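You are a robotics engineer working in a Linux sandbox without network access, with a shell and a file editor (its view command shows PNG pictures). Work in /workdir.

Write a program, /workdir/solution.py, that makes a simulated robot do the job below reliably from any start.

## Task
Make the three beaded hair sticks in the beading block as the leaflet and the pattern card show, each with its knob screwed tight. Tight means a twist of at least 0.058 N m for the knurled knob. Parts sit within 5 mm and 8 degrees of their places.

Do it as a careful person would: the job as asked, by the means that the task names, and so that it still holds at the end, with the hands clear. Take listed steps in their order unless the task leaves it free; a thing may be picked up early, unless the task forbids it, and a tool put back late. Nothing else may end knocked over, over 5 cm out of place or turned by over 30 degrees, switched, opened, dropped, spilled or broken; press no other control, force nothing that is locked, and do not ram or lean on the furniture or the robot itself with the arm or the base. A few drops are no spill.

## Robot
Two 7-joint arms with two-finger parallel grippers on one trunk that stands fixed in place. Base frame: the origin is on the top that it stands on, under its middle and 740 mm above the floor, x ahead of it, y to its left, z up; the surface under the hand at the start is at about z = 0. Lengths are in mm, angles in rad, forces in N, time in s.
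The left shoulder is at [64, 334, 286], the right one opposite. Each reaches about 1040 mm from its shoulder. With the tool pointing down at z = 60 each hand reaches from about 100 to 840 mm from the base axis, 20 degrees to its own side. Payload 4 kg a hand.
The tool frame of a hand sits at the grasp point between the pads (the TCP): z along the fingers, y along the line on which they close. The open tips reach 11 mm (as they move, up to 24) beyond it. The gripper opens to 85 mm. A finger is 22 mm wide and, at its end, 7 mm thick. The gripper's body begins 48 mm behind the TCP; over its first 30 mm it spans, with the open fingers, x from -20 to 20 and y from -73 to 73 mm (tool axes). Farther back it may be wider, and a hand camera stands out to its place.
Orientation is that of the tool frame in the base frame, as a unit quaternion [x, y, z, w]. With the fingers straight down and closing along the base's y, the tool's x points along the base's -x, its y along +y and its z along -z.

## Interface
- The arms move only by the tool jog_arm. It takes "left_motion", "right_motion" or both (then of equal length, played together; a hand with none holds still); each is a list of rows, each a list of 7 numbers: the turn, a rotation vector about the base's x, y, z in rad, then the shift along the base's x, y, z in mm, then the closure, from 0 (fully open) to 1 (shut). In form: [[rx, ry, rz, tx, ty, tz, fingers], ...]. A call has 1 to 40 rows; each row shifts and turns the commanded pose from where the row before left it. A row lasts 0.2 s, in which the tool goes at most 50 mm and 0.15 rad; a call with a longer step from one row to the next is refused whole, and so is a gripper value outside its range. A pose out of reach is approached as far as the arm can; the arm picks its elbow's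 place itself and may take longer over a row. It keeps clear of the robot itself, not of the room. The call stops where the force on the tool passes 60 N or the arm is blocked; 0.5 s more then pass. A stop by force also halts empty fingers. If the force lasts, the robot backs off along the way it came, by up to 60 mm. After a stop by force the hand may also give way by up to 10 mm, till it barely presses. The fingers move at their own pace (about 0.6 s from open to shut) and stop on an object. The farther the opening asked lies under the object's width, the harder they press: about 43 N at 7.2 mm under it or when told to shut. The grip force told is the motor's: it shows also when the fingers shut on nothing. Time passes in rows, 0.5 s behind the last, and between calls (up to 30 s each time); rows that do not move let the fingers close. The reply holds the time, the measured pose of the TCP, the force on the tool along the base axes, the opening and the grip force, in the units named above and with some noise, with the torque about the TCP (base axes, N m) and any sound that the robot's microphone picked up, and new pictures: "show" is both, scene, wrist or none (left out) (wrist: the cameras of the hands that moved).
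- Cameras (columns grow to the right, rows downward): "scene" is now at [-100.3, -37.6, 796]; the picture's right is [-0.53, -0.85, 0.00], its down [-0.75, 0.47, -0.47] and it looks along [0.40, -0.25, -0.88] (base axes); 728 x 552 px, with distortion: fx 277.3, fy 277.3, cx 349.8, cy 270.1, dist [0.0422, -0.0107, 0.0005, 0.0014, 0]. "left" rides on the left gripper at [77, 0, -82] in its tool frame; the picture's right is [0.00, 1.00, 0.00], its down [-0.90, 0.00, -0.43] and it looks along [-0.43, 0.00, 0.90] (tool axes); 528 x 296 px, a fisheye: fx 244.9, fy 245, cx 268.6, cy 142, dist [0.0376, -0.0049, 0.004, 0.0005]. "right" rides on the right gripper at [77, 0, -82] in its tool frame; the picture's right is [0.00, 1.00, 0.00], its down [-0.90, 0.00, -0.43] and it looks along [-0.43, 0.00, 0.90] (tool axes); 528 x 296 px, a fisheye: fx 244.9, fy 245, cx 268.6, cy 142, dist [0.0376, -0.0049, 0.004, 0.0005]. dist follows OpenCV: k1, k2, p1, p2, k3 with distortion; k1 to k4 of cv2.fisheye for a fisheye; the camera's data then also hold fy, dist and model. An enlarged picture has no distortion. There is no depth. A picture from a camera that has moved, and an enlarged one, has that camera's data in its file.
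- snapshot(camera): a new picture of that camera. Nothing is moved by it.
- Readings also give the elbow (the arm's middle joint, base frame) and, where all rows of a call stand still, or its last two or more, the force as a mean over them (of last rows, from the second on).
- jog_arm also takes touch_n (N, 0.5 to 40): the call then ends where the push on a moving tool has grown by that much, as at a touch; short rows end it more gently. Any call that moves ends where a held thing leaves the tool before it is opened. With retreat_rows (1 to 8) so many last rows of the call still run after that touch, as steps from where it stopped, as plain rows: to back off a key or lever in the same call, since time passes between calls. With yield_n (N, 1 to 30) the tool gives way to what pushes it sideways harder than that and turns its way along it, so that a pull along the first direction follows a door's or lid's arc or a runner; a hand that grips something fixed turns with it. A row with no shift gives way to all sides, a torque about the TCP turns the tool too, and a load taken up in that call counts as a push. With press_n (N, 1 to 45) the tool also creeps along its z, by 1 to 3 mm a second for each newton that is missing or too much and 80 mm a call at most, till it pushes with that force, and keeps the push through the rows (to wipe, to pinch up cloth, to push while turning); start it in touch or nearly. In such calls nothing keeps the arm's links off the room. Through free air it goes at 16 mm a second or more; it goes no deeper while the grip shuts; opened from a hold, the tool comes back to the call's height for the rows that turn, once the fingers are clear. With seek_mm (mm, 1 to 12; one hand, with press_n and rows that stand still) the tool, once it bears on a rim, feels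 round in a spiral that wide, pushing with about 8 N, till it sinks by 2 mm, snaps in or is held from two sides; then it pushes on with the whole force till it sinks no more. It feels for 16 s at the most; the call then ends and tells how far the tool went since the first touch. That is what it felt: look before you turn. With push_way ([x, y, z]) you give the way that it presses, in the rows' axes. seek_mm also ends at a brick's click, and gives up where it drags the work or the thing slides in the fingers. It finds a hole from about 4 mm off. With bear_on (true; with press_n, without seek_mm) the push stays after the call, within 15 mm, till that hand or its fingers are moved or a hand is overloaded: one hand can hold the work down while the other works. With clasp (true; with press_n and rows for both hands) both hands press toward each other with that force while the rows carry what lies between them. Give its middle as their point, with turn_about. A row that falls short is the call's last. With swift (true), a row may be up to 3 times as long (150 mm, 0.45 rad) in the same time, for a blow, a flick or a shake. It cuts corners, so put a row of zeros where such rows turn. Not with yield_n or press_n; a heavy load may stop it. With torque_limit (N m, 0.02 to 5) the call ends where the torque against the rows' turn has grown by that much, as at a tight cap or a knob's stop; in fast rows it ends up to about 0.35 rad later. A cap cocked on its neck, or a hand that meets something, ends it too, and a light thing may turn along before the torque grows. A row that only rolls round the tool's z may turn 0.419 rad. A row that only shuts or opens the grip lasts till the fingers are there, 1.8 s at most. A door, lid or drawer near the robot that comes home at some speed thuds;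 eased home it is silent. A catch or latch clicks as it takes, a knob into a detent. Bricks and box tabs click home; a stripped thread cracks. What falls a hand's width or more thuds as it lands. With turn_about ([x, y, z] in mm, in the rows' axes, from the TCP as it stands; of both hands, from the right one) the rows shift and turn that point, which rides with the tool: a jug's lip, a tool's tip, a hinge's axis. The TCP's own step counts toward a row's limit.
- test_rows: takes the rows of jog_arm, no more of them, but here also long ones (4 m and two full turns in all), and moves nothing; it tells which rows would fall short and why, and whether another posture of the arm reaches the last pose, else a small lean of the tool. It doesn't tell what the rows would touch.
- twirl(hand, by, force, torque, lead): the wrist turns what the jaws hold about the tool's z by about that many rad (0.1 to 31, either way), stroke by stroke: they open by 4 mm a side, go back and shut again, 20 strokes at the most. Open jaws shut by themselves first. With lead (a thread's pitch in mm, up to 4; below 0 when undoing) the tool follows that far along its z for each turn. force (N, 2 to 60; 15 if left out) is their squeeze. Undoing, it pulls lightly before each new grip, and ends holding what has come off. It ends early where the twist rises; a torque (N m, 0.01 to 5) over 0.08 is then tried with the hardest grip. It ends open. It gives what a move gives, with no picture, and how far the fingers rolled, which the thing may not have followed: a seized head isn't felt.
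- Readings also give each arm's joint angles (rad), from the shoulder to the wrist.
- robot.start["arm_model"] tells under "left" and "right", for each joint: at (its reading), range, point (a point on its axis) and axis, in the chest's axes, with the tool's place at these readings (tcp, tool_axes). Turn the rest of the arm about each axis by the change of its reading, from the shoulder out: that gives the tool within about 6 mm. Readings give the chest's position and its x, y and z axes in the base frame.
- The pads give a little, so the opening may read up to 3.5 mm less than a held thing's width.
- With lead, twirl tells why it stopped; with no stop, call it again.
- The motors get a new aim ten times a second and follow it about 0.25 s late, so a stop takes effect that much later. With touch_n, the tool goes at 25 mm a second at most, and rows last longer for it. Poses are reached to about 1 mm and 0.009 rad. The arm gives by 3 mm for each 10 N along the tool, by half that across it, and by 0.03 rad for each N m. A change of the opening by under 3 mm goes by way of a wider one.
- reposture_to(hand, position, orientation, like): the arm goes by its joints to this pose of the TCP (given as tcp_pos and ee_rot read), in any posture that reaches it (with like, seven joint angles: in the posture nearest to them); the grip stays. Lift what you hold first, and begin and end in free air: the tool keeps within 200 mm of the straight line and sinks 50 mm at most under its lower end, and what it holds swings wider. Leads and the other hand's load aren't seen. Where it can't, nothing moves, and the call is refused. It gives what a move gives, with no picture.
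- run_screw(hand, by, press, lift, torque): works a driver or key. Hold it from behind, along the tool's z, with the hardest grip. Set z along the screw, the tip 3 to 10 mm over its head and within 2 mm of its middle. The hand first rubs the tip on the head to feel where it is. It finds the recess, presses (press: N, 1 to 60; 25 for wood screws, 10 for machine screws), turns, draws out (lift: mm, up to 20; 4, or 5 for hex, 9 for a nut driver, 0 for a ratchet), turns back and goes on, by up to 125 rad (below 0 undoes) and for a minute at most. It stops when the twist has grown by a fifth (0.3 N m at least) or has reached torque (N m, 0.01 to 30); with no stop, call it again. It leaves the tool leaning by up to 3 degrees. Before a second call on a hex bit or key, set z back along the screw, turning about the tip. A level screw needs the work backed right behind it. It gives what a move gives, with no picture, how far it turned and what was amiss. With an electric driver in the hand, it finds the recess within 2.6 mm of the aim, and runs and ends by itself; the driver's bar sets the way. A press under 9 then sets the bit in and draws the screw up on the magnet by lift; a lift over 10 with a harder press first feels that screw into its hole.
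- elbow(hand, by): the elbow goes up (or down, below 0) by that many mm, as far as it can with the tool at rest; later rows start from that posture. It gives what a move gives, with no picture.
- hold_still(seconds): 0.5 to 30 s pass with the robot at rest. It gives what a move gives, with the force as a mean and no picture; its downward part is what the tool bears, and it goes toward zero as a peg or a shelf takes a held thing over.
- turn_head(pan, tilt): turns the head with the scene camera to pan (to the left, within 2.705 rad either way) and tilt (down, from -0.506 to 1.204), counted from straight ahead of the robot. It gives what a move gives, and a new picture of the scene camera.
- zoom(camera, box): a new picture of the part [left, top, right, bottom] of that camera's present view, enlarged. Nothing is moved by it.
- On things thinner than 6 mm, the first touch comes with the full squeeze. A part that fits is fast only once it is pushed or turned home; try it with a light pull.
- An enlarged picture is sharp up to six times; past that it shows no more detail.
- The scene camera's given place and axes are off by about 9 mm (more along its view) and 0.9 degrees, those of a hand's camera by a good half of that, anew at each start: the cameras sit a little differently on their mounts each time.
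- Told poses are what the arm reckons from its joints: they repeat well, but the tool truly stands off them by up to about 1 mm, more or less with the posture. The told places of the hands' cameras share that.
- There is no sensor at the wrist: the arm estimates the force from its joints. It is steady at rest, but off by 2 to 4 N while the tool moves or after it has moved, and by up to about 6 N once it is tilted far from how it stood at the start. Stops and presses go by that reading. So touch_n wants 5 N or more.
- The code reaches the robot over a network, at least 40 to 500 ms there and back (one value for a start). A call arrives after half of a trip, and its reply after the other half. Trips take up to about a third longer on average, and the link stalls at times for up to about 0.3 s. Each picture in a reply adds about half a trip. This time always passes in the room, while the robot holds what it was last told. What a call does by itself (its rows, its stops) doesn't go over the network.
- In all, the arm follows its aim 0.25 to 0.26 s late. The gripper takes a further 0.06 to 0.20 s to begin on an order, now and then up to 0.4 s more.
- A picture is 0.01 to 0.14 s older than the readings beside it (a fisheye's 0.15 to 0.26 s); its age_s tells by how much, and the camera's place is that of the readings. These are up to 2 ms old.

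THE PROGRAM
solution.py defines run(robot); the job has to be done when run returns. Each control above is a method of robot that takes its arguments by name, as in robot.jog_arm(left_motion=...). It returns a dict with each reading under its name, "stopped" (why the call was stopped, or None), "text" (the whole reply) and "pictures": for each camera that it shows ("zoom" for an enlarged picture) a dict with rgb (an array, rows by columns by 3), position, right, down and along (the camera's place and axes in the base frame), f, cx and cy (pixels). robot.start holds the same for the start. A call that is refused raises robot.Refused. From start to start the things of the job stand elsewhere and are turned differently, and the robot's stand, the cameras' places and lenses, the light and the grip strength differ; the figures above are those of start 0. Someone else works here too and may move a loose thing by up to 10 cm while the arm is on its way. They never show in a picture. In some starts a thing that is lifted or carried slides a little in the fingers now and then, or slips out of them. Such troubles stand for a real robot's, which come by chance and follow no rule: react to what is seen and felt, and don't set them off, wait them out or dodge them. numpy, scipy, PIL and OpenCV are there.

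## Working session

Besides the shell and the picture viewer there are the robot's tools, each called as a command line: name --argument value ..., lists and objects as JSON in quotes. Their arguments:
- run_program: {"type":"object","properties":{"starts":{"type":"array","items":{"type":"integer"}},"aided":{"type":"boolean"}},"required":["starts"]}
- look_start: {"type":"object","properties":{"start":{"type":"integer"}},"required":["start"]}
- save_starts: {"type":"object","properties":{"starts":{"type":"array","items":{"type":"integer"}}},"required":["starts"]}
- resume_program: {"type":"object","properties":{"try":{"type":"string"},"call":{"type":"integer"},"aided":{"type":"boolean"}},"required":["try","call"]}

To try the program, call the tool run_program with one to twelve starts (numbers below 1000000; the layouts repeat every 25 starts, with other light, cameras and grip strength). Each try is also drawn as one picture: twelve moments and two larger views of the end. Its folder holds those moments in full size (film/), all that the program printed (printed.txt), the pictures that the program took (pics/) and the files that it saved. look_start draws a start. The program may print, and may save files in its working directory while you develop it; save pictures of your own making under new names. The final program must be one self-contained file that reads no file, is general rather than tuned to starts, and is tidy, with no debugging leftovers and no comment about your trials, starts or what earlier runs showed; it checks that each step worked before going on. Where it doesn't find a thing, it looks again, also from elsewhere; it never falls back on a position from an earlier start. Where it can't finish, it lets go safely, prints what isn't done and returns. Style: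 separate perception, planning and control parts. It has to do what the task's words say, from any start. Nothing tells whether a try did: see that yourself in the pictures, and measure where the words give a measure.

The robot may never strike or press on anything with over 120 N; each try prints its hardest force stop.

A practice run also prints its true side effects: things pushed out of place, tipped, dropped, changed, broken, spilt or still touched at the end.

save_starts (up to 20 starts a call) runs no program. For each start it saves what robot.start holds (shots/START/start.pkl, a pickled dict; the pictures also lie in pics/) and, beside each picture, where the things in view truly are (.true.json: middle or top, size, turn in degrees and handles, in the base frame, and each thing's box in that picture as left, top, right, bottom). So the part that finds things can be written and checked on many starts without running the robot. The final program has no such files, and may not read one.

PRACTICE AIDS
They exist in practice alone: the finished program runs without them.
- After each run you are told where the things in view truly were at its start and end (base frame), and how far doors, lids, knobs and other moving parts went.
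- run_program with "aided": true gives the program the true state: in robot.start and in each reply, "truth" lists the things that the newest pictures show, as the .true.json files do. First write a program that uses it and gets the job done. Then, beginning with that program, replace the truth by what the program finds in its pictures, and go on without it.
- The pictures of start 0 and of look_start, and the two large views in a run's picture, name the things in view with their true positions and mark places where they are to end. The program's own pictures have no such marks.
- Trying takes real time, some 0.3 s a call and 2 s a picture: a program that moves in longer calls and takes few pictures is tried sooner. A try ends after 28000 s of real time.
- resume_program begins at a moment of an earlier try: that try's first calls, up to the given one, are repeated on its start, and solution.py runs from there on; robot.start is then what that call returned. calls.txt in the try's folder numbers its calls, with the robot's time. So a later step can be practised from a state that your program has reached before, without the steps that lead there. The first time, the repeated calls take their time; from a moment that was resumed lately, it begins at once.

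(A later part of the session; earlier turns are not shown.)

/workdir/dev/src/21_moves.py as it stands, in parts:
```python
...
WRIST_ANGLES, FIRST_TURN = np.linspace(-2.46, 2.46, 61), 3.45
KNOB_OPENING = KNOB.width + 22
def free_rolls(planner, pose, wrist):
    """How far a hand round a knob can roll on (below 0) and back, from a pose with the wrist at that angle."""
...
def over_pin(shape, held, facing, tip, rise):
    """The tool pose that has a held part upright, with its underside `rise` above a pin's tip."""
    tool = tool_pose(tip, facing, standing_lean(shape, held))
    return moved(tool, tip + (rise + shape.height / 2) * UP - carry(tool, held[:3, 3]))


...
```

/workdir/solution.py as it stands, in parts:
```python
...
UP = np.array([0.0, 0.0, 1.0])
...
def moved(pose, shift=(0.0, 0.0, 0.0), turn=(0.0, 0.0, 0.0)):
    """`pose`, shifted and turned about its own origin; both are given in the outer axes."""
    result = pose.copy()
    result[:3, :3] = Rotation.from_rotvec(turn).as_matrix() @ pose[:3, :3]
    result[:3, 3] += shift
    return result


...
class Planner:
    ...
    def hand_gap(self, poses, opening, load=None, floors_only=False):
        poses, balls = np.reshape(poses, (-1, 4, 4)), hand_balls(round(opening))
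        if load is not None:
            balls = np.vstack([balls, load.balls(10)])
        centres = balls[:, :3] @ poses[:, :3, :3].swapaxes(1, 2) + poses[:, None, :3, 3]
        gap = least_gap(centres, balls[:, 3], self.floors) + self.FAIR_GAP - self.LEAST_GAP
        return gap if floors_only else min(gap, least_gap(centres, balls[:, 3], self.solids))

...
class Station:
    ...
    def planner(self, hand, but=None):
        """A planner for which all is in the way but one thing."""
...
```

View /workdir/runs/040_start64/film.png

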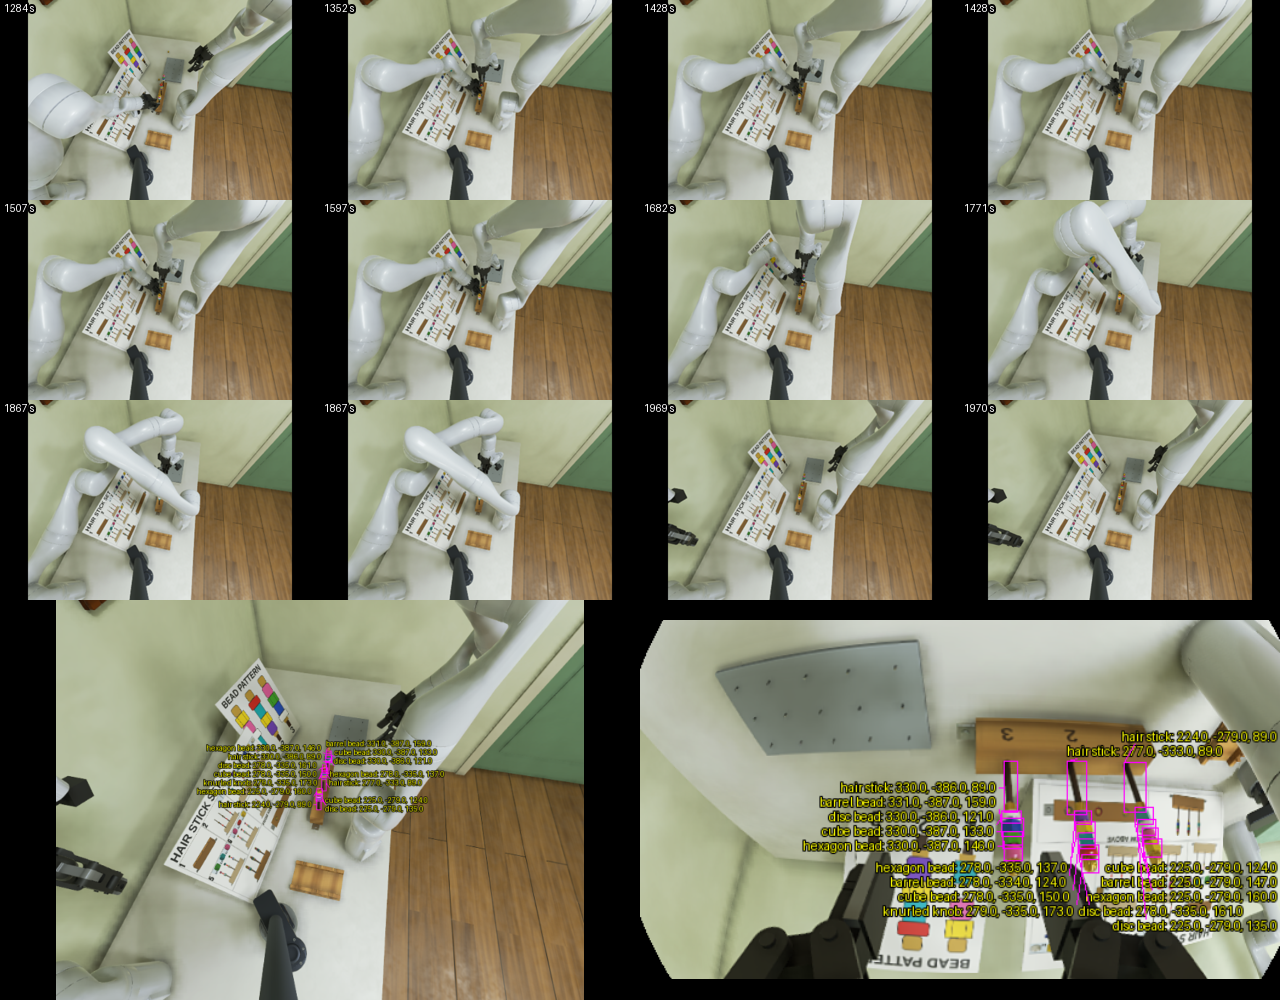

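```bash
cd /workdir; ls dev/src; wc -l dev/src/*.py; cat dev/mk.sh; grep -n "def free_rolls" -A45 dev/src/21_moves.py; grep -n "def holding_plans" -A60 dev/src/21_moves.py
```

```text
00_head.py
10_view.py
11_bench.py
12_parts.py
13_model.py
20_planning.py
21_moves.py
30_control.py
40_survey.py
41_job.py
42_build.py
43_run.py
   227 dev/src/00_head.py
   229 dev/src/10_view.py
   265 dev/src/11_bench.py
   286 dev/src/12_parts.py
    98 dev/src/13_model.py
   257 dev/src/20_planning.py
   314 dev/src/21_moves.py
   289 dev/src/30_control.py
   141 dev/src/40_survey.py
   271 dev/src/41_job.py
   274 dev/src/42_build.py
    57 dev/src/43_run.py
  2708 total
#!/bin/bash
cd /workdir; cat "$@" > solution.py
python - <<'P'
import builtins,symtable
src=open('solution.py').read(); g={}; exec(compile(src,'s','exec'),g)
def walk(t):
    for s in t.get_symbols():
        if s.is_global() and s.is_referenced() and s.get_name() not in g and not hasattr(builtins,s.get_name()) and s.get_name()!='JOB' and t.get_name()!='top': print('undefined',s.get_name(),t.get_name())
    for c in t.get_children(): walk(c)
walk(symtable.symtable(src,'s','exec'))
P
203:def free_rolls(planner, pose, wrist):
204-    """How far a hand round a knob can roll on (below 0) and back, from a pose with the wrist at that angle."""
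205-    turns = WRIST_ANGLES - wrist
206-    rolled = ((turn, planner.hand_gap(moved(pose, turn=turn * UP), KNOB_OPENING) > 4) for turn in turns)
207-    arcs = [[turn for turn, _ in run] for is_free, run in itertools.groupby(rolled, lambda entry: entry[1]) if is_free]
208-    arc = min(arcs, key=lambda arc: np.abs(arc).min(), default=[0.0])
209-    return arc[0], arc[-1]
210-
211-
212-def over_pin(shape, held, facing, tip, rise):
213-    """The tool pose that has a held part upright, with its underside `rise` above a pin's tip."""
214-    tool = tool_pose(tip, facing, standing_lean(shape, held))
215-    return moved(tool, tip + (rise + shape.height / 2) * UP - carry(tool, held[:3, 3]))
216-
217-
218-def threading_plans(planner, bench, stack, shape, held, opening):
219-    """Plans to bring a held part down a pin.  Faceted beads are turned as the leaflet shows them."""
220-    row = azimuth(bench.block[:3, 0])
221-    facings = ALL_ROUND if shape.is_round else row + (shape is CUBE) * math.pi / 4 + shape.pitch * np.arange(shape.sides)
222-
223-    def work_out(facing, depth):
224-        plan = planner.plan([over_pin(shape, held, facing, stack.tip, rise)
225-                             for rise in (CLEARANCE + 35, CLEARANCE, -depth)], opening, held)
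226-        if plan and shape is KNOB:
227-            on, back = free_rolls(planner, plan.way[-1], plan.joints[-1, 6])
228-            plan.cost += 2 * abs(on + min(back - on, FIRST_TURN)) + 20 / (back - on + 0.1) + 20 * max(on, -back, 0)
229-        return plan
230-
231-    depths = [THREAD_RUN + 3] if shape is KNOB else np.arange(stack.bare + 4, 12, -8)
232-    return cheapest_first([(3.0 * k, (facing, depth)) for facing in facings for k, depth in enumerate(depths)], work_out)
233-
234-
235-def stick_grasp_plans(planner, stick, sequel_cost):
236-    """Plans to take a lying stick, by choice by its collar and with the camera towards its pin.
237-
238-    The fingers keep beside the cradle; on the table they take it with their lower corner.
239-    `sequel_cost` tells how a pose in the fingers suits what follows; it is None for one that does not.
240-    """
241-    is_raised, sequels = stick[2, 3] > 2 * COLLAR, {}
242-
243-    def work_out(along, way, lean, roll):
244-        level = tool_pose(carry(stick, (0, 0, along)), azimuth(way * stick[:3, 2]), way * lean)
245-        tool, offset = moved(level, turn=roll * stick[:3, 2]), 5 if is_raised else 6 * np.sign(lean)
246-        for depth in np.arange(8, 1.4, -0.5):
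247-            grip = tool @ frame((way * offset, 0, depth - finger_reach(2 * COLLAR)))
248-            if planner.hand_gap(grip, STICK_OPENING, floors_only=True) >= planner.FAIR_GAP + 0.5:
301:def holding_plans(planner, stack, behind):
302-    """Plans to hold a standing stick by its shaft, from about the azimuth `behind`.
303-
304-    By choice the hand lies so flat, with its camera below, that the other one can turn all round above it.
305-    Before a near leaflet it stands steeper, grips nearer to its tips, and may use up some of its margins.
306-    """
307-    def work_out(facing, lean, steep):
308-        grip = backed(tool_pose(stack.hole + (30 - steep / 4) * UP, facing, deg(-lean)), 8 + steep / 2.4)
309-        near = backed(grip, 32 - steep / 2)
310-        return planner.plan([moved(near, 45 * heading(facing) + 150 * UP), near, grip], SHAFT_WIDTH + 13, least=-3)
311-
312-    leans = [(lean, max(45 - lean, 0)) for lean in (52, 48, 45, 42, 39, 36, 33)]
313-    return cheapest_first([(abs(turn) + 0.07 * abs(lean - 48) + 8 * (steep > 0) + steep, (behind + turn, lean, steep))
314-                           for turn in np.radians(np.arange(-75, 76, 3.75)) for lean, steep in leans], work_out)
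```

```bash
cd /workdir; cat dev/src/42_build.py
```

```text
class Threading:
    """The right hand's work on a stick: it brings a bead or a knob down the pin."""
    NUDGES = [(0, 0), (0, 0), (1.1, 0), (-1.1, 0), (0, 0), (0, 1.1), (0, -1.1)]

    def __init__(self, station, survey, supply):
        self.station, self.survey, self.supply = station, survey, supply
        self.picker, self.hand = supply.picker, station.right

    def come_over(self, stack, stage):
        shape, station = self.picker.shape, self.station
        plans = threading_plans(station.planner(self.hand, stack), station.bench, stack, shape,
                                self.picker.held, shape.width + 8)
        return station.reach(self.hand, plans, stage, stack)

    def sight(self, stack, facing, rises):
        """Bring the held part's pose up to date, and give the pin's tip if it shows, both from one picture."""
        hand, picker, shape = self.hand, self.picker, self.picker.shape
        for rise in rises:
            hand.glide(over_pin(shape, picker.held, facing, stack.tip - 4 * heading(facing), rise))
            view = hand.close_up([stack.tip, carry(hand.pose, picker.held[:3, 3])], 12)
            fit = measure_held(shape, picker.held, hand.pose, view)
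            if fit.quality > 0.3:
                picker.held = fit.pose
            if abs(picker.held[2, 2]) < math.cos(0.3):
                raise Trouble(f"the {picker.colour} part sits askew in the fingers")
            if (tip := measure_tip(view, stack.hole, stack.bare)) is not None:
                return tip
        return None

    def sunk(self, stack, tool):
        """How far the held part's underside is below the pin's tip at a pose of the tool."""
        return stack.tip[2] + self.picker.shape.height / 2 - carry(tool, self.picker.held[:3, 3])[2]

    def note_rest(self, stack, tool):
        """Where the held part has rested on the pin's tip shows how high it really sits in the fingers."""
        self.picker.held = moved(self.picker.held, self.sunk(stack, tool) * tool[2, :3])

    def put_on(self, stack, plan, enough):
        """Get the held part onto the pin: `enough` mm lower than where it would rest on the tip.

        A tip that is gone after a touch has come up with the part, which was thus on it after all.
        """
        hand, picker, shape = self.hand, self.picker, self.picker.shape
        facing, depth, touch = azimuth(plan.way[1][:3, 0]), self.sunk(stack, plan.way[2]), None
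        try:
            for nudge in self.NUDGES:
                tip = self.sight(stack, facing, [CLEARANCE, CLEARANCE + 10] if touch is None else [CLEARANCE])
                if tip is None and touch is None:
                    raise Trouble("the pin's tip is not to be seen")
                if tip is None:
                    hand.feel_to(touch, 2.2, 6)
                    return
                tip = tip + carry(frame((0, 0, 0), heading(facing)), (*nudge, 0))
                hand.line_up(over_pin(shape, picker.held, facing, tip, 5))
                bottom = moved(hand.aim, -(depth + 5) * UP)
                hand.feel_to(bottom, 1.0 if shape is KNOB else 2.2, 6)
                if (sunk := self.sunk(stack, hand.pose)) > enough:
                    if shape is not KNOB and depth - sunk > 8:
                        hand.feel_to(bottom, 2.2, 8)
                    return
                if sunk < 0 or touch is None:
                    self.note_rest(stack, hand.pose)
                touch = hand.aim
                hand.glide(moved(touch, 12 * UP))
            raise Trouble(f"the {picker.colour} part does not go onto the pin")
        except Trouble:
            self.station.shun(plan)
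            self.rise(plan)
            raise

    def rise(self, plan):
        """Straight up from the stick; fingers that have lost their part must not take the pin along."""
        if self.hand.has_lost_load():
            self.hand.open_to(plan.opening)
        self.hand.glide(moved(self.hand.aim, (plan.way[0][2, 3] - self.hand.aim[2, 3]) * UP), step=25)

    def add_bead(self, stack):
        colour, seat = stack.wanted[stack.beads], stack.seat
        self.supply.fetch(colour)
        plan = self.come_over(stack, 0)
        try:
            self.put_on(stack, plan, enough=6)
        except Trouble:
            if not self.has_fallen_on(stack):
                raise
        self.hand.open_to(plan.opening)
        stack.beads += 1
        self.rise(plan)
        if not self.is_on_pin(stack, seat) and self.is_left_over(colour):
            stack.beads -= 1
            raise Trouble(f"the {colour} bead is not on its stick")

    def is_on_pin(self, stack, seat):
        """Whether the part that was taken last is to be seen on a stick, resting at that height."""
        shape = self.picker.shape
        view = self.hand.close_up(at_height(stack.hole, seat + shape.height / 2), 20)
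        return is_shown(locate(shape, upright_poses(shape, stack.hole, seat), [view], 8), self.picker.colour, view)

    def has_fallen_on(self, stack):
        """Whether the part has slipped out of the fingers and come to its place all the same."""
        return self.hand.load is None and self.is_on_pin(stack, stack.seat)

    def is_left_over(self, colour):
        """Whether the table holds more beads of a colour than it did without this one."""
        def count():
            return sum(part.colour == colour and part.is_sure for part in self.station.bench.parts)

        before = count()
        self.survey.search_parts()
        return count() > before


class Screwing:
    """Both hands' work: the left holds the stick, which would spin in its hole, and the right turns the knob."""
    ROLL, SHORTEST_STROKE = 0.41, 0.3
    RUN = 2 * math.pi * THREAD_RUN / THREAD_PITCH
    TWIST = 1.3 * TIGHT
    # The twist in N m that the stick withstands for each newton of the grip, and of a push against its hole.
    GRIP_HOLD, HOLE_HOLD = 0.003, 0.002
    LOOSE, LIGHT = KNOB.width + 5, KNOB.width - 2.4
    # Where the knob waits for the left hand: low, and far from the table's edge.
    WAITING = [(270, -30, 90, facing) for facing in range(-90, 91, 30)]

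    def __init__(self, station, survey, threading):
        self.station, self.survey, self.threading = station, survey, threading
        self.picker, self.turner, self.holder = threading.picker, station.right, station.left

    def add_knob(self, stack):
        station = self.station
        if not stack.capped and (self.turner.load is None or self.picker.shape is not KNOB):
            self.threading.supply.fetch("brass")
        if not station.go_to(self.turner, *self.WAITING, opening=self.turner.opening):
            self.survey.rest(self.turner)
        behind = azimuth(station.bench.block[:3, 1]) + deg(15)
        hold = station.reach(self.holder, holding_plans(station.planner(self.holder, stack), stack, behind), 1, stack)
        try:
            if self.holder.feel_to(hold.way[2], 5, 10) > 5:
                station.shun(hold)
                raise Trouble("something is in the way of the left hand")
            self.screw_on(stack, hold)
        finally:
            self.holder.ease()
            self.holder.open_to(hold.opening)
            self.holder.glide(hold.way[1], step=25)
            self.turner.has_lost_load()
            self.survey.rest(self.turner)
            self.holder.glide(hold.way[0], step=25)

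    def screw_on(self, stack, hold):
        plan = self.threading.come_over(stack, 0)
        try:
            if stack.capped:
                self.hold(hold)
            else:
                self.start(stack, plan, hold)
            self.brace(1.25 * self.TWIST - self.GRIP_HOLD * self.holder.squeeze)
            self.run_down(stack)
            self.tighten(stack)
            knob, views = self.find_knob(stack)
            gap = measure_gap(stack.hole, knob, KIT[stack.wanted[-1]], views)
        finally:
            if stack.capped:
                self.turner.open_to(plan.opening)
            self.threading.rise(plan)
            stack.capped = stack.capped or self.threading.has_fallen_on(stack)
        stack.tight = gap < THREAD_RUN / 2
        if not stack.tight:
            raise Trouble("the knob is not down on its beads")

    def hold(self, plan):
        if not self.holder.grip(7, 7):
            self.station.shun(plan)
            raise Trouble("the left hand has no hold of the stick")

    def brace(self, missing):
        """Where the grip holds too little twist, let the friction in the hole make up what is missing."""
        if missing > 0:
            self.turner.open_to(KNOB_OPENING)
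            self.holder.bear(min(missing / self.HOLE_HOLD, 20))

    def start(self, stack, plan, hold):
        """Put the knob on while the stick can still give way; then right the stick, hold it and turn once."""
        hand = self.turner
        self.threading.put_on(stack, plan, enough=1.8)
        rested, stack.capped = hand.pose, True
        hand.glide(moved(hand.aim, at_height(stack.hole - carry(hand.pose, self.picker.held[:3, 3]), 0)), step=1.5)
        self.hold(hold)
        axis = frame(carry(hand.aim, self.picker.held[:3, 3]))
        hand.glide(*(moved(axis, -self.lead(turn) * UP, -turn * UP) @ inverse(axis) @ hand.aim
                     for turn in np.arange(0.13, max(-self.free_rolls(stack)[0], self.SHORTEST_STROKE), 0.13)))
        if not self.resists_pull():
            stack.capped = False
            self.threading.note_rest(stack, rested)
            raise Trouble("the knob has not caught its thread")

    def resists_pull(self):
        hand, start = self.turner, self.turner.aim
        if hand.feel_to(moved(start, 10 * UP), 1, 7) < 4:
            return False
        hand.glide(start)
        return True

    @staticmethod
    def lead(turn):
        return turn / (2 * math.pi) * THREAD_PITCH

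    def free_rolls(self, stack):
        on, back = free_rolls(self.station.planner(self.turner, stack), self.turner.aim, self.turner.joints[6])
        if back - on < self.SHORTEST_STROKE:
            raise Trouble("the right hand has no room to turn")
        return on, back

    def rolling(self, turn, closure, lead=0.0):
        """Rows that roll the right hand about its own axis; a turn below 0 is the way that the knob goes on."""
        count = math.ceil(abs(turn) / self.ROLL + 1e-6)
        return [[*(-turn / count * self.turner.aim[:3, 2]), 0, 0, lead / count, closure]] * count

    def play(self, rows):
        if stopped := self.turner.jog(rows):
            raise Trouble(f"the right hand was stopped: {stopped}")

    def find_knob(self, stack):
        """The knob's middle, and the views of it from two sides; the wrist is left at a stroke's end."""
        hand, views = self.turner, []
        hand.open_to(KNOB_OPENING)
        on, back = self.free_rolls(stack)
        first = min(on + 1.6, back)
        for turn in (first, on - first):
            self.play(self.rolling(turn, hand.closure))
            views.append(hand.close_up(stack.tip, 18))
        if (knob := measure_knob(stack.hole, stack.seat, views)) is None:
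            stack.capped = False
            raise Trouble("the knob is not on its stick")
        return knob, views

    def centre_on_knob(self, stack):
        """Bring the open fingers round the knob, with their tips above the beads."""
        hand = self.turner
        place = at_height(self.find_knob(stack)[0], stack.seat + finger_reach(KNOB.width) + 4.5)
        hand.line_up(tool_pose(place, azimuth(hand.aim[:3, 0])))

    def run_down(self, stack):
        """Spin the knob down its thread with a grip so light that it slips once the knob is seated."""
        hand = self.turner
        self.centre_on_knob(stack)
        loose, light = hand.closure_for(self.LOOSE), hand.closure_for(self.LIGHT)
        turn = max(self.free_rolls(stack)[1], self.SHORTEST_STROKE)
        stroke = (self.rolling(turn, loose, self.lead(turn)) + [[0, 0, 0, 0, 0, 0, light]]
                  + self.rolling(-turn, light, -self.lead(turn)) + [[0, 0, 0, 0, 0, 0, loose]])
        for _ in range(math.ceil(self.RUN / turn)):
            self.play(stroke)

    def withstands(self, stack, by):
        """Turn the knob on with a firm grip, and tell whether it held out against the whole twist."""
        while by > 0.1:
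            on, back = self.free_rolls(stack)
            turn = min(by, back - on)
            self.play(self.rolling(max(on + turn, 0), self.turner.closure_for(self.LOOSE)))
            if "twist" in (self.turner.twirl(by=turn, force=60, torque=self.TWIST, lead=THREAD_PITCH) or ""):
                return True
            by -= turn
        return False

    def tighten(self, stack):
        """Turn until the twist is reached, and try it once more.  If the stick turns along, brace it harder."""
        for missing in (0, 0, 0.016, 0.012):
            if missing:
                self.brace(missing)
                self.centre_on_knob(stack)
            if self.withstands(stack, 3.5) and self.withstands(stack, 1):
                return
        raise Trouble("the knob does not get tight")
```

```bash
cd /workdir; cat dev/t_hold3.py; sed -n 1,257p dev/src/20_planning.py; nproc
```

```text
exec(open('/workdir/dev/lib.py').read()); exec(open('/workdir/dev/benches.py').read())
def report(b):
    for s in b.stacks: s.standing=True; s.beads=4
    b.sticks=[]; b.parts=[]; out=[]; row=azimuth(b.block[:3,0]); ok=True
    for stack in b.stacks:
        st=station_for(b); t=time.time()
        behind = azimuth(b.block[:3, 1]) + deg(15); pl=st.planner(st.left,stack)
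        p=next((p for p in itertools.islice(holding_plans(pl,stack,behind),8) if st.planner(st.left).route(p.joints[0],60,None)),None)
        if p is None: out.append('-'*46); ok=False; continue
        st.left=H('left',p.joints[-1],p.opening); st.left.pose=p.way[-1]
        held=frame((0,0,20),(1,0,0),(0,0,-1)); pr=st.planner(st.right,stack)
        q=next(threading_plans(pr,b,stack,KNOB,held,22),None)
        w=free_rolls(pr,q.way[-1],q.joints[-1,6]) if q else (0,0)
        out.append(f'az{math.degrees(wrap(azimuth(p.way[2][:3,0])-row)):4.0f} l{math.degrees(math.atan2(p.way[2][2,0],-p.way[2][2,2])):4.0f} g{pl.hand_gap(p.way[1:],20):3.0f} roll {w[0]:5.2f} {w[1]:4.2f} q7 {q.joints[-1,6] if q else 0:5.2f} {time.time()-t:3.1f}s')
    L=max(b.boards,key=lambda x:x.width)
    return ok,f'{uv(carry(L.pose,(420,0,0)))[:2].round()} '+' | '.join(out)
if __name__=='__main__':
  for k,b in all_benches().items(): print(f'{k:2d}',report(b)[1],flush=True)


# ======================================================================================
# Planning
# ======================================================================================

class Arm:
    """The kinematics of an arm whose joints roll and bend in turn."""
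    SWIVELS = np.arange(-1.2, 1.21, 0.2)[:, None]

    def __init__(self, start, side):
        model = start["arm_model"][side]
        points = start["chest position"] + np.array([*model["point"], model["tcp"]]) @ start["chest axes"]
        self.shoulder = at_height(points[0], points[1, 2])
        self.lengths = norm(np.diff(points[1::2], axis=0), axis=1)
        roll = np.sign(model["axis"][0][2])
        self.signs = np.array([roll, 1, -roll, 1, -roll, 1, -roll])
        self.range = np.array(model["range"])

    def place(self, joints):
        """The elbows, wrists and tool poses for rows of joint angles."""
        angles = np.atleast_2d(joints) * self.signs
        upper = Rotation.from_euler("ZY", angles[:, :2])
        fore = upper * Rotation.from_euler("ZY", angles[:, 2:4])
        tool = fore * Rotation.from_euler("ZYZ", angles[:, 4:] + (0, 0, math.pi))
        elbows = self.shoulder + upper.apply(self.lengths[0] * UP)
        wrists = elbows + fore.apply(self.lengths[1] * UP)
        poses = np.tile(np.eye(4), (len(angles), 1, 1))
        poses[:, :3, :3], poses[:, :3, 3] = tool.as_matrix(), wrists + tool.apply(self.lengths[2] * UP)
        return elbows, wrists, poses

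    def postures(self, poses):
        """Joint angles along a row of poses, for each swivel of the elbow and both ways of the wrist."""
        upper, fore, hand = self.lengths
        poses = np.repeat(poses, len(self.SWIVELS), axis=0)
        swivels = np.resize(self.SWIVELS, (len(poses), 1))
        reach = poses[:, :3, 3] - hand * poses[:, :3, 2] - self.shoulder
        span, ahead = norm(reach, axis=1, keepdims=True), unit(reach)
        side = unit(np.cross(UP, ahead))
        along = np.minimum((upper ** 2 + span ** 2 - fore ** 2) / (2 * span), upper)
        out = np.cos(swivels) * np.cross(ahead, side) + np.sin(swivels) * side
        elbows = along * ahead + np.sqrt(upper ** 2 - along ** 2) * out
        way = np.where(np.sum(elbows[:, :2] * ahead[:, :2], axis=1) < 0, -1, 1)
        first = np.column_stack([np.arctan2(way * elbows[:, 1], way * elbows[:, 0]),
                                 way * np.arccos(unit(elbows)[:, 2])])
        turned = Rotation.from_euler("ZY", first)
        x, y, z = turned.inv().apply(reach - elbows).T
        second = np.column_stack([np.arctan2(y, x), np.arctan2(np.hypot(x, y), z)])
        rest = (turned * Rotation.from_euler("ZY", second)).inv().as_matrix() @ poses[:, :3, :3]
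        third = np.column_stack([np.arctan2(rest[:, 1, 2], rest[:, 0, 2]), np.arccos(np.clip(rest[:, 2, 2], -1, 1)),
                                 np.arctan2(-rest[:, 2, 1], rest[:, 2, 0])])
        both = [np.hstack([first, second, wrist]) for wrist in (third, third * (1, -1, 1) + (math.pi, 0, math.pi))]
        rows = wrap(np.stack(both, 1) * self.signs).reshape(-1, len(self.SWIVELS), 2, 7)
        for before, row in zip(rows, rows[1:]):
            swapped = np.abs(wrap(row[:, 0, 4] - before[:, 0, 4])) > math.pi / 2
            row[swapped] = row[swapped, ::-1]
        return rows.reshape(len(rows), -1, 7).swapaxes(0, 1)

    def slack(self, joints):
        """How far each joint is from the nearer end of its range."""
        return np.minimum(joints - self.range[:, 0], self.range[:, 1] - joints)

    def column(self):
        """The arm's fixed foot, and the link that turns on top of it."""
        return [Box.rod(at_height(self.shoulder, low), self.shoulder, radius) for low, radius in ((0, 46.5), (200, 52))]

    def links(self, joints):
        elbows, wrists, _ = self.place(joints)
        return [Box.rod(self.shoulder, elbows[0], 58), Box.rod(elbows[0], wrists[0], 50)]


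HEAD_STAND = [Box.rod((0, 0, 0), (0, 0, 30), 52), Box.rod((0, 0, 0), (0, 0, 800), 28),
              Box.spanning(np.eye(4), (-110, -35, 55), (85, 35, 135), pad=6),
              Box.rod((-90, -35, 800), (20, 0, 800), 85)]
CAMERA_MOUNT = frame((77, 0, -82), (0, 1, 0), (-0.43, 0, 0.90))


def finger_reach(opening):
    """How far the fingertips stand beyond the TCP."""
    link = 57.15
    return 24.3 - link + math.sqrt(link ** 2 - (opening / 2 - 5.5) ** 2)


def hand_boxes(tool, opening):
    """The pads, then the fingers' links, the cameras and the body up to the wrist."""
    inner, tip = opening / 2, finger_reach(opening)
    pads = [Box.spanning(tool, (-11, side * inner, low), (11, side * (inner + thick), high))
            for side in (-1, 1) for thick, low, high in ((8, tip - 14, tip), (14, tip - 38, tip - 14))]
    knuckle, joint = np.array([0, 56 + opening / 12, -63 - 0.28 * opening]), np.array([0, inner + 26, tip - 51])
    links = [Box(tool @ frame(side * (knuckle + joint) / 2, z=side * (joint - knuckle)),
                 (12, 4, norm(joint - knuckle) / 2), pad=3) for side in np.array([(1, -1, 1), (1, 1, 1)])]
    spans = [((-12, -inner - 31, tip - 60), (12, inner + 31, tip - 40)), ((-18, -42, -93), (18, 42, -40)),
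             ((-12, -knuckle[1] - 4, -93), (12, knuckle[1] + 4, knuckle[2])),
             ((40, -18, -103), (95, 18, -64)), ((30, -44, -168), (76, 44, -122))]
    return (pads + links + [Box.spanning(tool, low, high, pad=3) for low, high in spans]
            + [Box.rod(*carry(tool, [(0, 0, -112), (0, 0, -310)]), 44)])


@functools.lru_cache(maxsize=None)
def hand_balls(opening):
    return np.vstack([box.balls(15 if box.pad else 7) for box in hand_boxes(np.eye(4), opening)])


AMPLE = 40.0


def least_gap(centres, radii, solids):
    """The least gap between balls and solids, counted up to AMPLE."""
    centres, radii = centres.reshape(-1, 3), np.broadcast_to(radii, centres.shape[:-1]).ravel()
    reach = radii[:, None] + AMPLE
    low, high = (centres - reach).min(0), (centres + reach).max(0)
    return min([AMPLE] + [np.min(solid.distance(centres) - radii) for solid in solids
                          if (solid.high > low).all() and (solid.low < high).all()])


def cheapest_first(options, work_out):
    """The plans for the options, by their whole cost.  Each option comes with a cost of its own."""
    queue = [(cost, k, option, None) for k, (cost, option) in enumerate(options)]
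    heapq.heapify(queue)
    while queue:
        cost, k, option, plan = heapq.heappop(queue)
        if plan is not None:
            yield plan
        elif (plan := work_out(*option)) is not None:
            plan.cost += cost
            heapq.heappush(queue, (plan.cost, k, option, plan))


def seconds(start, end):
    """About how long the joints take from one posture to another."""
    change = np.abs(end - start)
    return 3 * change.max(-1) + 0.3 * change.sum(-1)


@dataclass
class Plan:
    """Tool poses to pass on straight lines, and the arm's posture at each of them."""
    way: list
    joints: np.ndarray
    opening: float
    cost: float
    held: np.ndarray = None


class Planner:
    """Finds postures and routes for one arm.  The fingers may come nearer to `floors` than to `solids`."""
    LEAST_GAP, FAIR_GAP, TRAVEL_GAP = 1.5, 8.0, 15.0
    CHANCE = np.random.default_rng(0)

    def __init__(self, arm, joints, solids, floors):
        self.arm, self.joints, self.solids, self.floors = arm, joints, solids, floors

    def hand_gap(self, poses, opening, load=None, floors_only=False):
        poses, balls = np.reshape(poses, (-1, 4, 4)), hand_balls(round(opening))
        if load is not None:
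            balls = np.vstack([balls, load.balls(10)])
        centres = balls[:, :3] @ poses[:, :3, :3].swapaxes(1, 2) + poses[:, None, :3, 3]
        gap = least_gap(centres, balls[:, 3], self.floors) + self.FAIR_GAP - self.LEAST_GAP
        return gap if floors_only else min(gap, least_gap(centres, balls[:, 3], self.solids))

    def arm_gap(self, joints):
        """The gap of the links to the solids, and of the hand to its own upper arm."""
        elbows, wrists, poses = self.arm.place(joints)
        shoulder, parts = self.arm.shoulder, np.linspace(0, 1, 9)[:, None, None]
        links = np.concatenate([shoulder + (0.4 + 0.6 * parts) * (elbows - shoulder),
                                elbows + parts * (wrists - elbows)])
        radii = np.repeat([52, 44], 9)[:, None]
        balls = hand_balls(40)[::5]
        hand = balls[:, :3] @ poses[:, :3, :3].swapaxes(1, 2) + poses[:, None, :3, 3] - shoulder
        upper = unit(elbows - shoulder)[:, None]
        nearest = np.clip(np.sum(hand * upper, axis=2, keepdims=True), 0, self.arm.lengths[0]) * upper
        folded = np.min(norm(hand - nearest, axis=2) - balls[:, 3]) - 56
        return min(folded, least_gap(links, radii, self.solids + self.floors))

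    def tightness(self, gap):
        return 0.15 * max(self.FAIR_GAP - gap, 0) ** 2 + 0.01 * (AMPLE - gap)

    def plan(self, way, opening, held=None, least=LEAST_GAP):
        """The best postures for a way, or None if the hand or the arm cannot go it."""
        poses, marks = [way[0]], [0]
        for start, end in zip(way, way[1:]):
            poses += between(start, end, 25, 0.2)
            marks.append(len(poses) - 1)
        rows = self.arm.postures(np.array(poses))
        slack = self.arm.slack(rows).min(1)
        jumps = np.abs(np.diff(rows[:, :, 4:], axis=1)).max((1, 2), initial=0)
        usable = np.nonzero((slack.min(1) > 0.025) & (slack[:, 3] > 0.2 * (rows[:, :, 3].min(1) < 1))
                            & (jumps < 0.6))[0]
        if not len(usable) or (gap := self.hand_gap(poses, opening)) < least:
            return None
        costs = (0.25 * seconds(self.joints, rows[:, 0]) + 2.5 * np.repeat(self.arm.SWIVELS ** 2, 2)
                 + 10 * np.maximum(0.15 - slack, 0).sum(1) + 3 * jumps
                 + 5 * np.maximum(0.3 - np.abs(rows[:, :, 5]).min(1), 0)
                 + np.maximum(np.abs(rows[:, :, [4, 6]]).max(1) - (1.5, 2), 0) @ (4, 2))

        def with_arm(joints):
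            arm_gap = self.arm_gap(joints)
            cost = self.tightness(gap) + self.tightness(arm_gap / 3)
            return Plan(way, joints[marks], opening, cost, held) if arm_gap > 6 else None

        return next(cheapest_first([(costs[k], (rows[k],)) for k in usable], with_arm), None)

    def is_straight_on(self, start, end, joints, opening, load):
        """Whether a pose with these joint angles is near enough to go there on a straight line."""
        change = np.abs(joints - self.joints)
        if change[:6].max() > 0.5 or change[6] > 1.1:
            return False
        needed = min(self.FAIR_GAP, self.hand_gap([start, end], opening, load) - 1)
        return self.hand_gap(between(start, end, 15, 0.12), opening, load) >= needed

    def route(self, goal, opening, load):
        """Postures to pass, each reached from the last by turning all joints evenly."""
        def gap_at(joints):
            return min(self.hand_gap(self.arm.place(joints)[2], opening, load), self.arm_gap(joints))

        def is_clear(start, end):
            joints = np.linspace(start, end, math.ceil(np.abs(end - start).max() / 0.04) + 2)
            places = self.arm.place(joints)[2][:, :3, 3]
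            if (Box.rod(places[0], places[-1] + 1e-6, 160).distance(places).max() > 0
                    or places[:, 2].min() < places[[0, -1], 2].min() - 35):
                return False
            ends = [gap_at(joints[k]) - 3 for k in (0, -1)]
            if min(ends) >= self.TRAVEL_GAP:
                return gap_at(joints) >= self.TRAVEL_GAP
            first, middle, last = np.array_split(joints, 3)
            return all(gap_at(part) >= min(self.TRAVEL_GAP, needed)
                       for part, needed in ((first, ends[0]), (middle, np.mean(ends) + 3), (last, ends[1]))
                       if len(part))

        if is_clear(self.joints, goal):
            return [goal]
        nodes = [self.joints, goal, *(joints for joints in self.waypoints(goal) if gap_at(joints) > 25)]
        queue, done = [(0.0, 0.0, [0])], set()
        while queue:
            _, spent, path = heapq.heappop(queue)
            if path[-1] in done or (len(path) > 1 and not is_clear(nodes[path[-2]], nodes[path[-1]])):
                continue
            if path[-1] == 1:
                return [nodes[k] for k in path[1:]]
            done.add(path[-1])
            for k in set(range(len(nodes))) - done if len(path) < 5 else {1}:
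                total = spent + 2 + seconds(nodes[path[-1]], nodes[k])
                heapq.heappush(queue, (total + (k != 1) * (2 + seconds(nodes[k], goal)), total, path + [k]))
        return None

    def waypoints(self, goal):
        """Postures above both ends of a route, and raised ones along it."""
        found = []
        for joints in (self.joints, goal):
            pose = self.arm.place(joints)[2][0]
            for higher in (*(moved(pose, rise * UP) for rise in (70, 150, 260)), backed(pose, 100)):
                postures = self.arm.postures(higher[None])[:, 0]
                found.append(postures[np.argmin(seconds(joints, postures))])
        for part in np.linspace(0, 1, 28):
            raised = self.CHANCE.normal((0, -0.3, 0, -0.15, 0, 0, 0), (0.25, 0.2, 0.1, 0.25, 0.3, 0.3, 0.3))
            found.append(self.joints + part * (goal - self.joints) + raised)
        return [joints for joints in found if self.arm.slack(joints).min() > 0.1]
2
```

```bash
cd /workdir; python - <<'P'
p='dev/src/21_moves.py'; s=open(p).read()
old=s[s.index("def free_rolls(planner, pose, wrist):"):s.index("def over_pin(")]
new='''def free_rolls(planner, pose, wrist):
    """How far a hand round a knob can roll on (below 0) and back, from a pose with the wrist at that angle.

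    Where something is in the way of a whole turn, the strokes end well before it.
    """
    turns = WRIST_ANGLES - wrist
    gaps = np.array([planner.hand_gap(moved(pose, turn=turn * UP), KNOB_OPENING) for turn in turns])
    rolled = zip(turns, gaps > (4 if gaps.min() > 4 else 7))
    arcs = [[turn for turn, _ in run] for is_free, run in itertools.groupby(rolled, lambda entry: entry[1]) if is_free]
    arc = min(arcs, key=lambda arc: np.abs(arc).min(), default=[0.0])
    return arc[0], arc[-1]


'''
open(p,'w').write(s.replace(old,new))
P
dev/mk.sh dev/src/*.py; time python dev/t_hold3.py; awk 'length>120' solution.py | wc -l; python -m pyflakes solution.py 2>&1 | head
```

```text
 0 [444. 116.] az 105 l -48 g 11 roll -3.47 1.45 q7  1.01 2.7s | az 105 l -48 g  7 roll -3.52 1.40 q7  1.06 2.4s | az 105 l -48 g  7 roll -3.45 1.47 q7  0.99 2.1s
 1 [471.  88.] az 105 l -45 g 10 roll -3.47 1.45 q7  1.01 2.7s | az 101 l -45 g 10 roll -3.52 1.40 q7  1.06 2.6s | az 101 l -45 g 10 roll -3.45 1.47 q7  0.99 2.3s
 2 [489.  84.] az 109 l -45 g 10 roll -3.47 1.45 q7  1.01 2.8s | az 101 l -45 g  8 roll -3.52 1.40 q7  1.06 2.6s | az 105 l -45 g  6 roll -3.45 1.47 q7  0.99 2.3s
 3 [488.  90.] az 105 l -45 g 10 roll -3.47 1.45 q7  1.01 2.7s | az 101 l -45 g 10 roll -3.52 1.40 q7  1.06 2.6s | az 101 l -45 g 10 roll -3.45 1.47 q7  0.99 2.4s
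 4 [479. 125.] az 105 l -45 g 10 roll -3.47 1.45 q7  1.01 2.9s | az 101 l -45 g 10 roll -3.52 1.40 q7  1.06 2.7s | az 101 l -48 g 10 roll -3.45 1.47 q7  0.99 2.2s
 5 [452. 114.] az 105 l -48 g 10 roll -3.46 1.46 q7  1.00 2.7s | az 101 l -48 g 10 roll -3.52 1.40 q7  1.06 2.5s | az 105 l -48 g  7 roll -3.45 1.47 q7  0.99 2.1s
 6 [393.  98.] az 109 l -45 g 10 roll -3.47 1.45 q7  1.01 2.8s | az 101 l -45 g 10 roll -3.52 1.40 q7  1.06 2.6s | az 101 l -48 g 10 roll -3.45 1.47 q7  0.99 2.3s
 7 [479. 124.] az 105 l -48 g 10 roll -3.47 1.45 q7  1.01 2.7s | az 101 l -48 g 10 roll -3.52 1.40 q7  1.06 2.6s | az 105 l -48 g  7 roll -3.45 1.47 q7  0.99 2.2s
 8 [500. 139.] az 105 l -48 g 10 roll -3.47 1.45 q7  1.01 2.8s | az 101 l -48 g 10 roll -3.52 1.40 q7  1.06 2.6s | az 101 l -48 g 10 roll -3.45 1.47 q7  0.99 2.3s
 9 [393.  57.] az 139 l -48 g  9 roll -3.46 1.46 q7  1.00 2.6s | az  79 l -45 g 10 roll -3.51 1.41 q7  1.05 2.8s | az  97 l -45 g 10 roll -3.44 1.48 q7  0.98 2.5s
10 [444. 136.] az 105 l -48 g 11 roll -3.47 1.45 q7  1.01 2.8s | az 101 l -48 g 11 roll -3.52 1.40 q7  1.06 2.6s | az 101 l -48 g 11 roll -3.45 1.47 q7  0.99 2.3s
11 [501. 183.] az 105 l -48 g 10 roll -3.47 1.45 q7  1.01 2.8s | az 101 l -48 g 10 roll -3.52 1.40 q7  1.06 2.7s | az 101 l -48 g 10 roll -3.45 1.47 q7  0.99 2.3s
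12 [415.  69.] az 113 l -45 g  7 roll -3.47 1.45 q7  1.01 3.0s | az  75 l -45 g  5 roll -3.52 1.40 q7  1.06 2.8s | az  90 l -45 g 10 roll -3.45 1.47 q7  0.99 2.5s
13 [444.  71.] az 105 l -45 g 10 roll -3.47 1.45 q7  1.01 2.9s | az 105 l -45 g  2 roll -3.52 1.40 q7  1.06 2.8s | az 105 l -45 g  3 roll -3.45 1.47 q7  0.99 2.4s
14 [453.  46.] az 135 l -48 g 10 roll -3.47 1.45 q7  1.01 2.6s | az 101 l -33 g  4 roll -0.74 0.08 q7 -1.56 2.4s | az  94 l -36 g  9 roll -0.48 0.59 q7 -1.90 2.1s
15 [465.  77.] az 105 l -45 g 10 roll -3.46 1.46 q7  1.00 3.0s | az 105 l -45 g  5 roll -3.51 1.41 q7  1.05 2.6s | az 101 l -45 g  4 roll -3.44 1.48 q7  0.98 2.3s
16 [421.  70.] az 128 l -45 g  8 roll -3.47 1.45 q7  1.01 2.7s | az  75 l -45 g  6 roll -3.52 1.40 q7  1.06 2.7s | az 105 l -45 g  6 roll -3.45 1.47 q7  0.99 2.3s
17 [471. 110.] az 105 l -48 g 10 roll -3.46 1.46 q7  1.00 2.7s | az 101 l -48 g 10 roll -3.52 1.40 q7  1.06 2.5s | az 105 l -48 g  7 roll -3.45 1.47 q7  0.99 2.2s
18 [434.  86.] az 105 l -45 g 10 roll -3.47 1.45 q7  1.01 2.9s | az 101 l -45 g 10 roll -3.52 1.40 q7  1.06 2.7s | az 101 l -45 g 10 roll -3.45 1.47 q7  0.99 2.4s
19 [504. 120.] az  83 l -45 g 10 roll -3.47 1.45 q7  1.01 3.0s | az 101 l -45 g 10 roll -3.52 1.40 q7  1.06 2.7s | az 101 l -45 g 10 roll -3.45 1.47 q7  0.99 2.3s
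6
python3.13: No module named pyflakes
real	2m34.295s
user	2m33.708s
sys	0m0.215s
```

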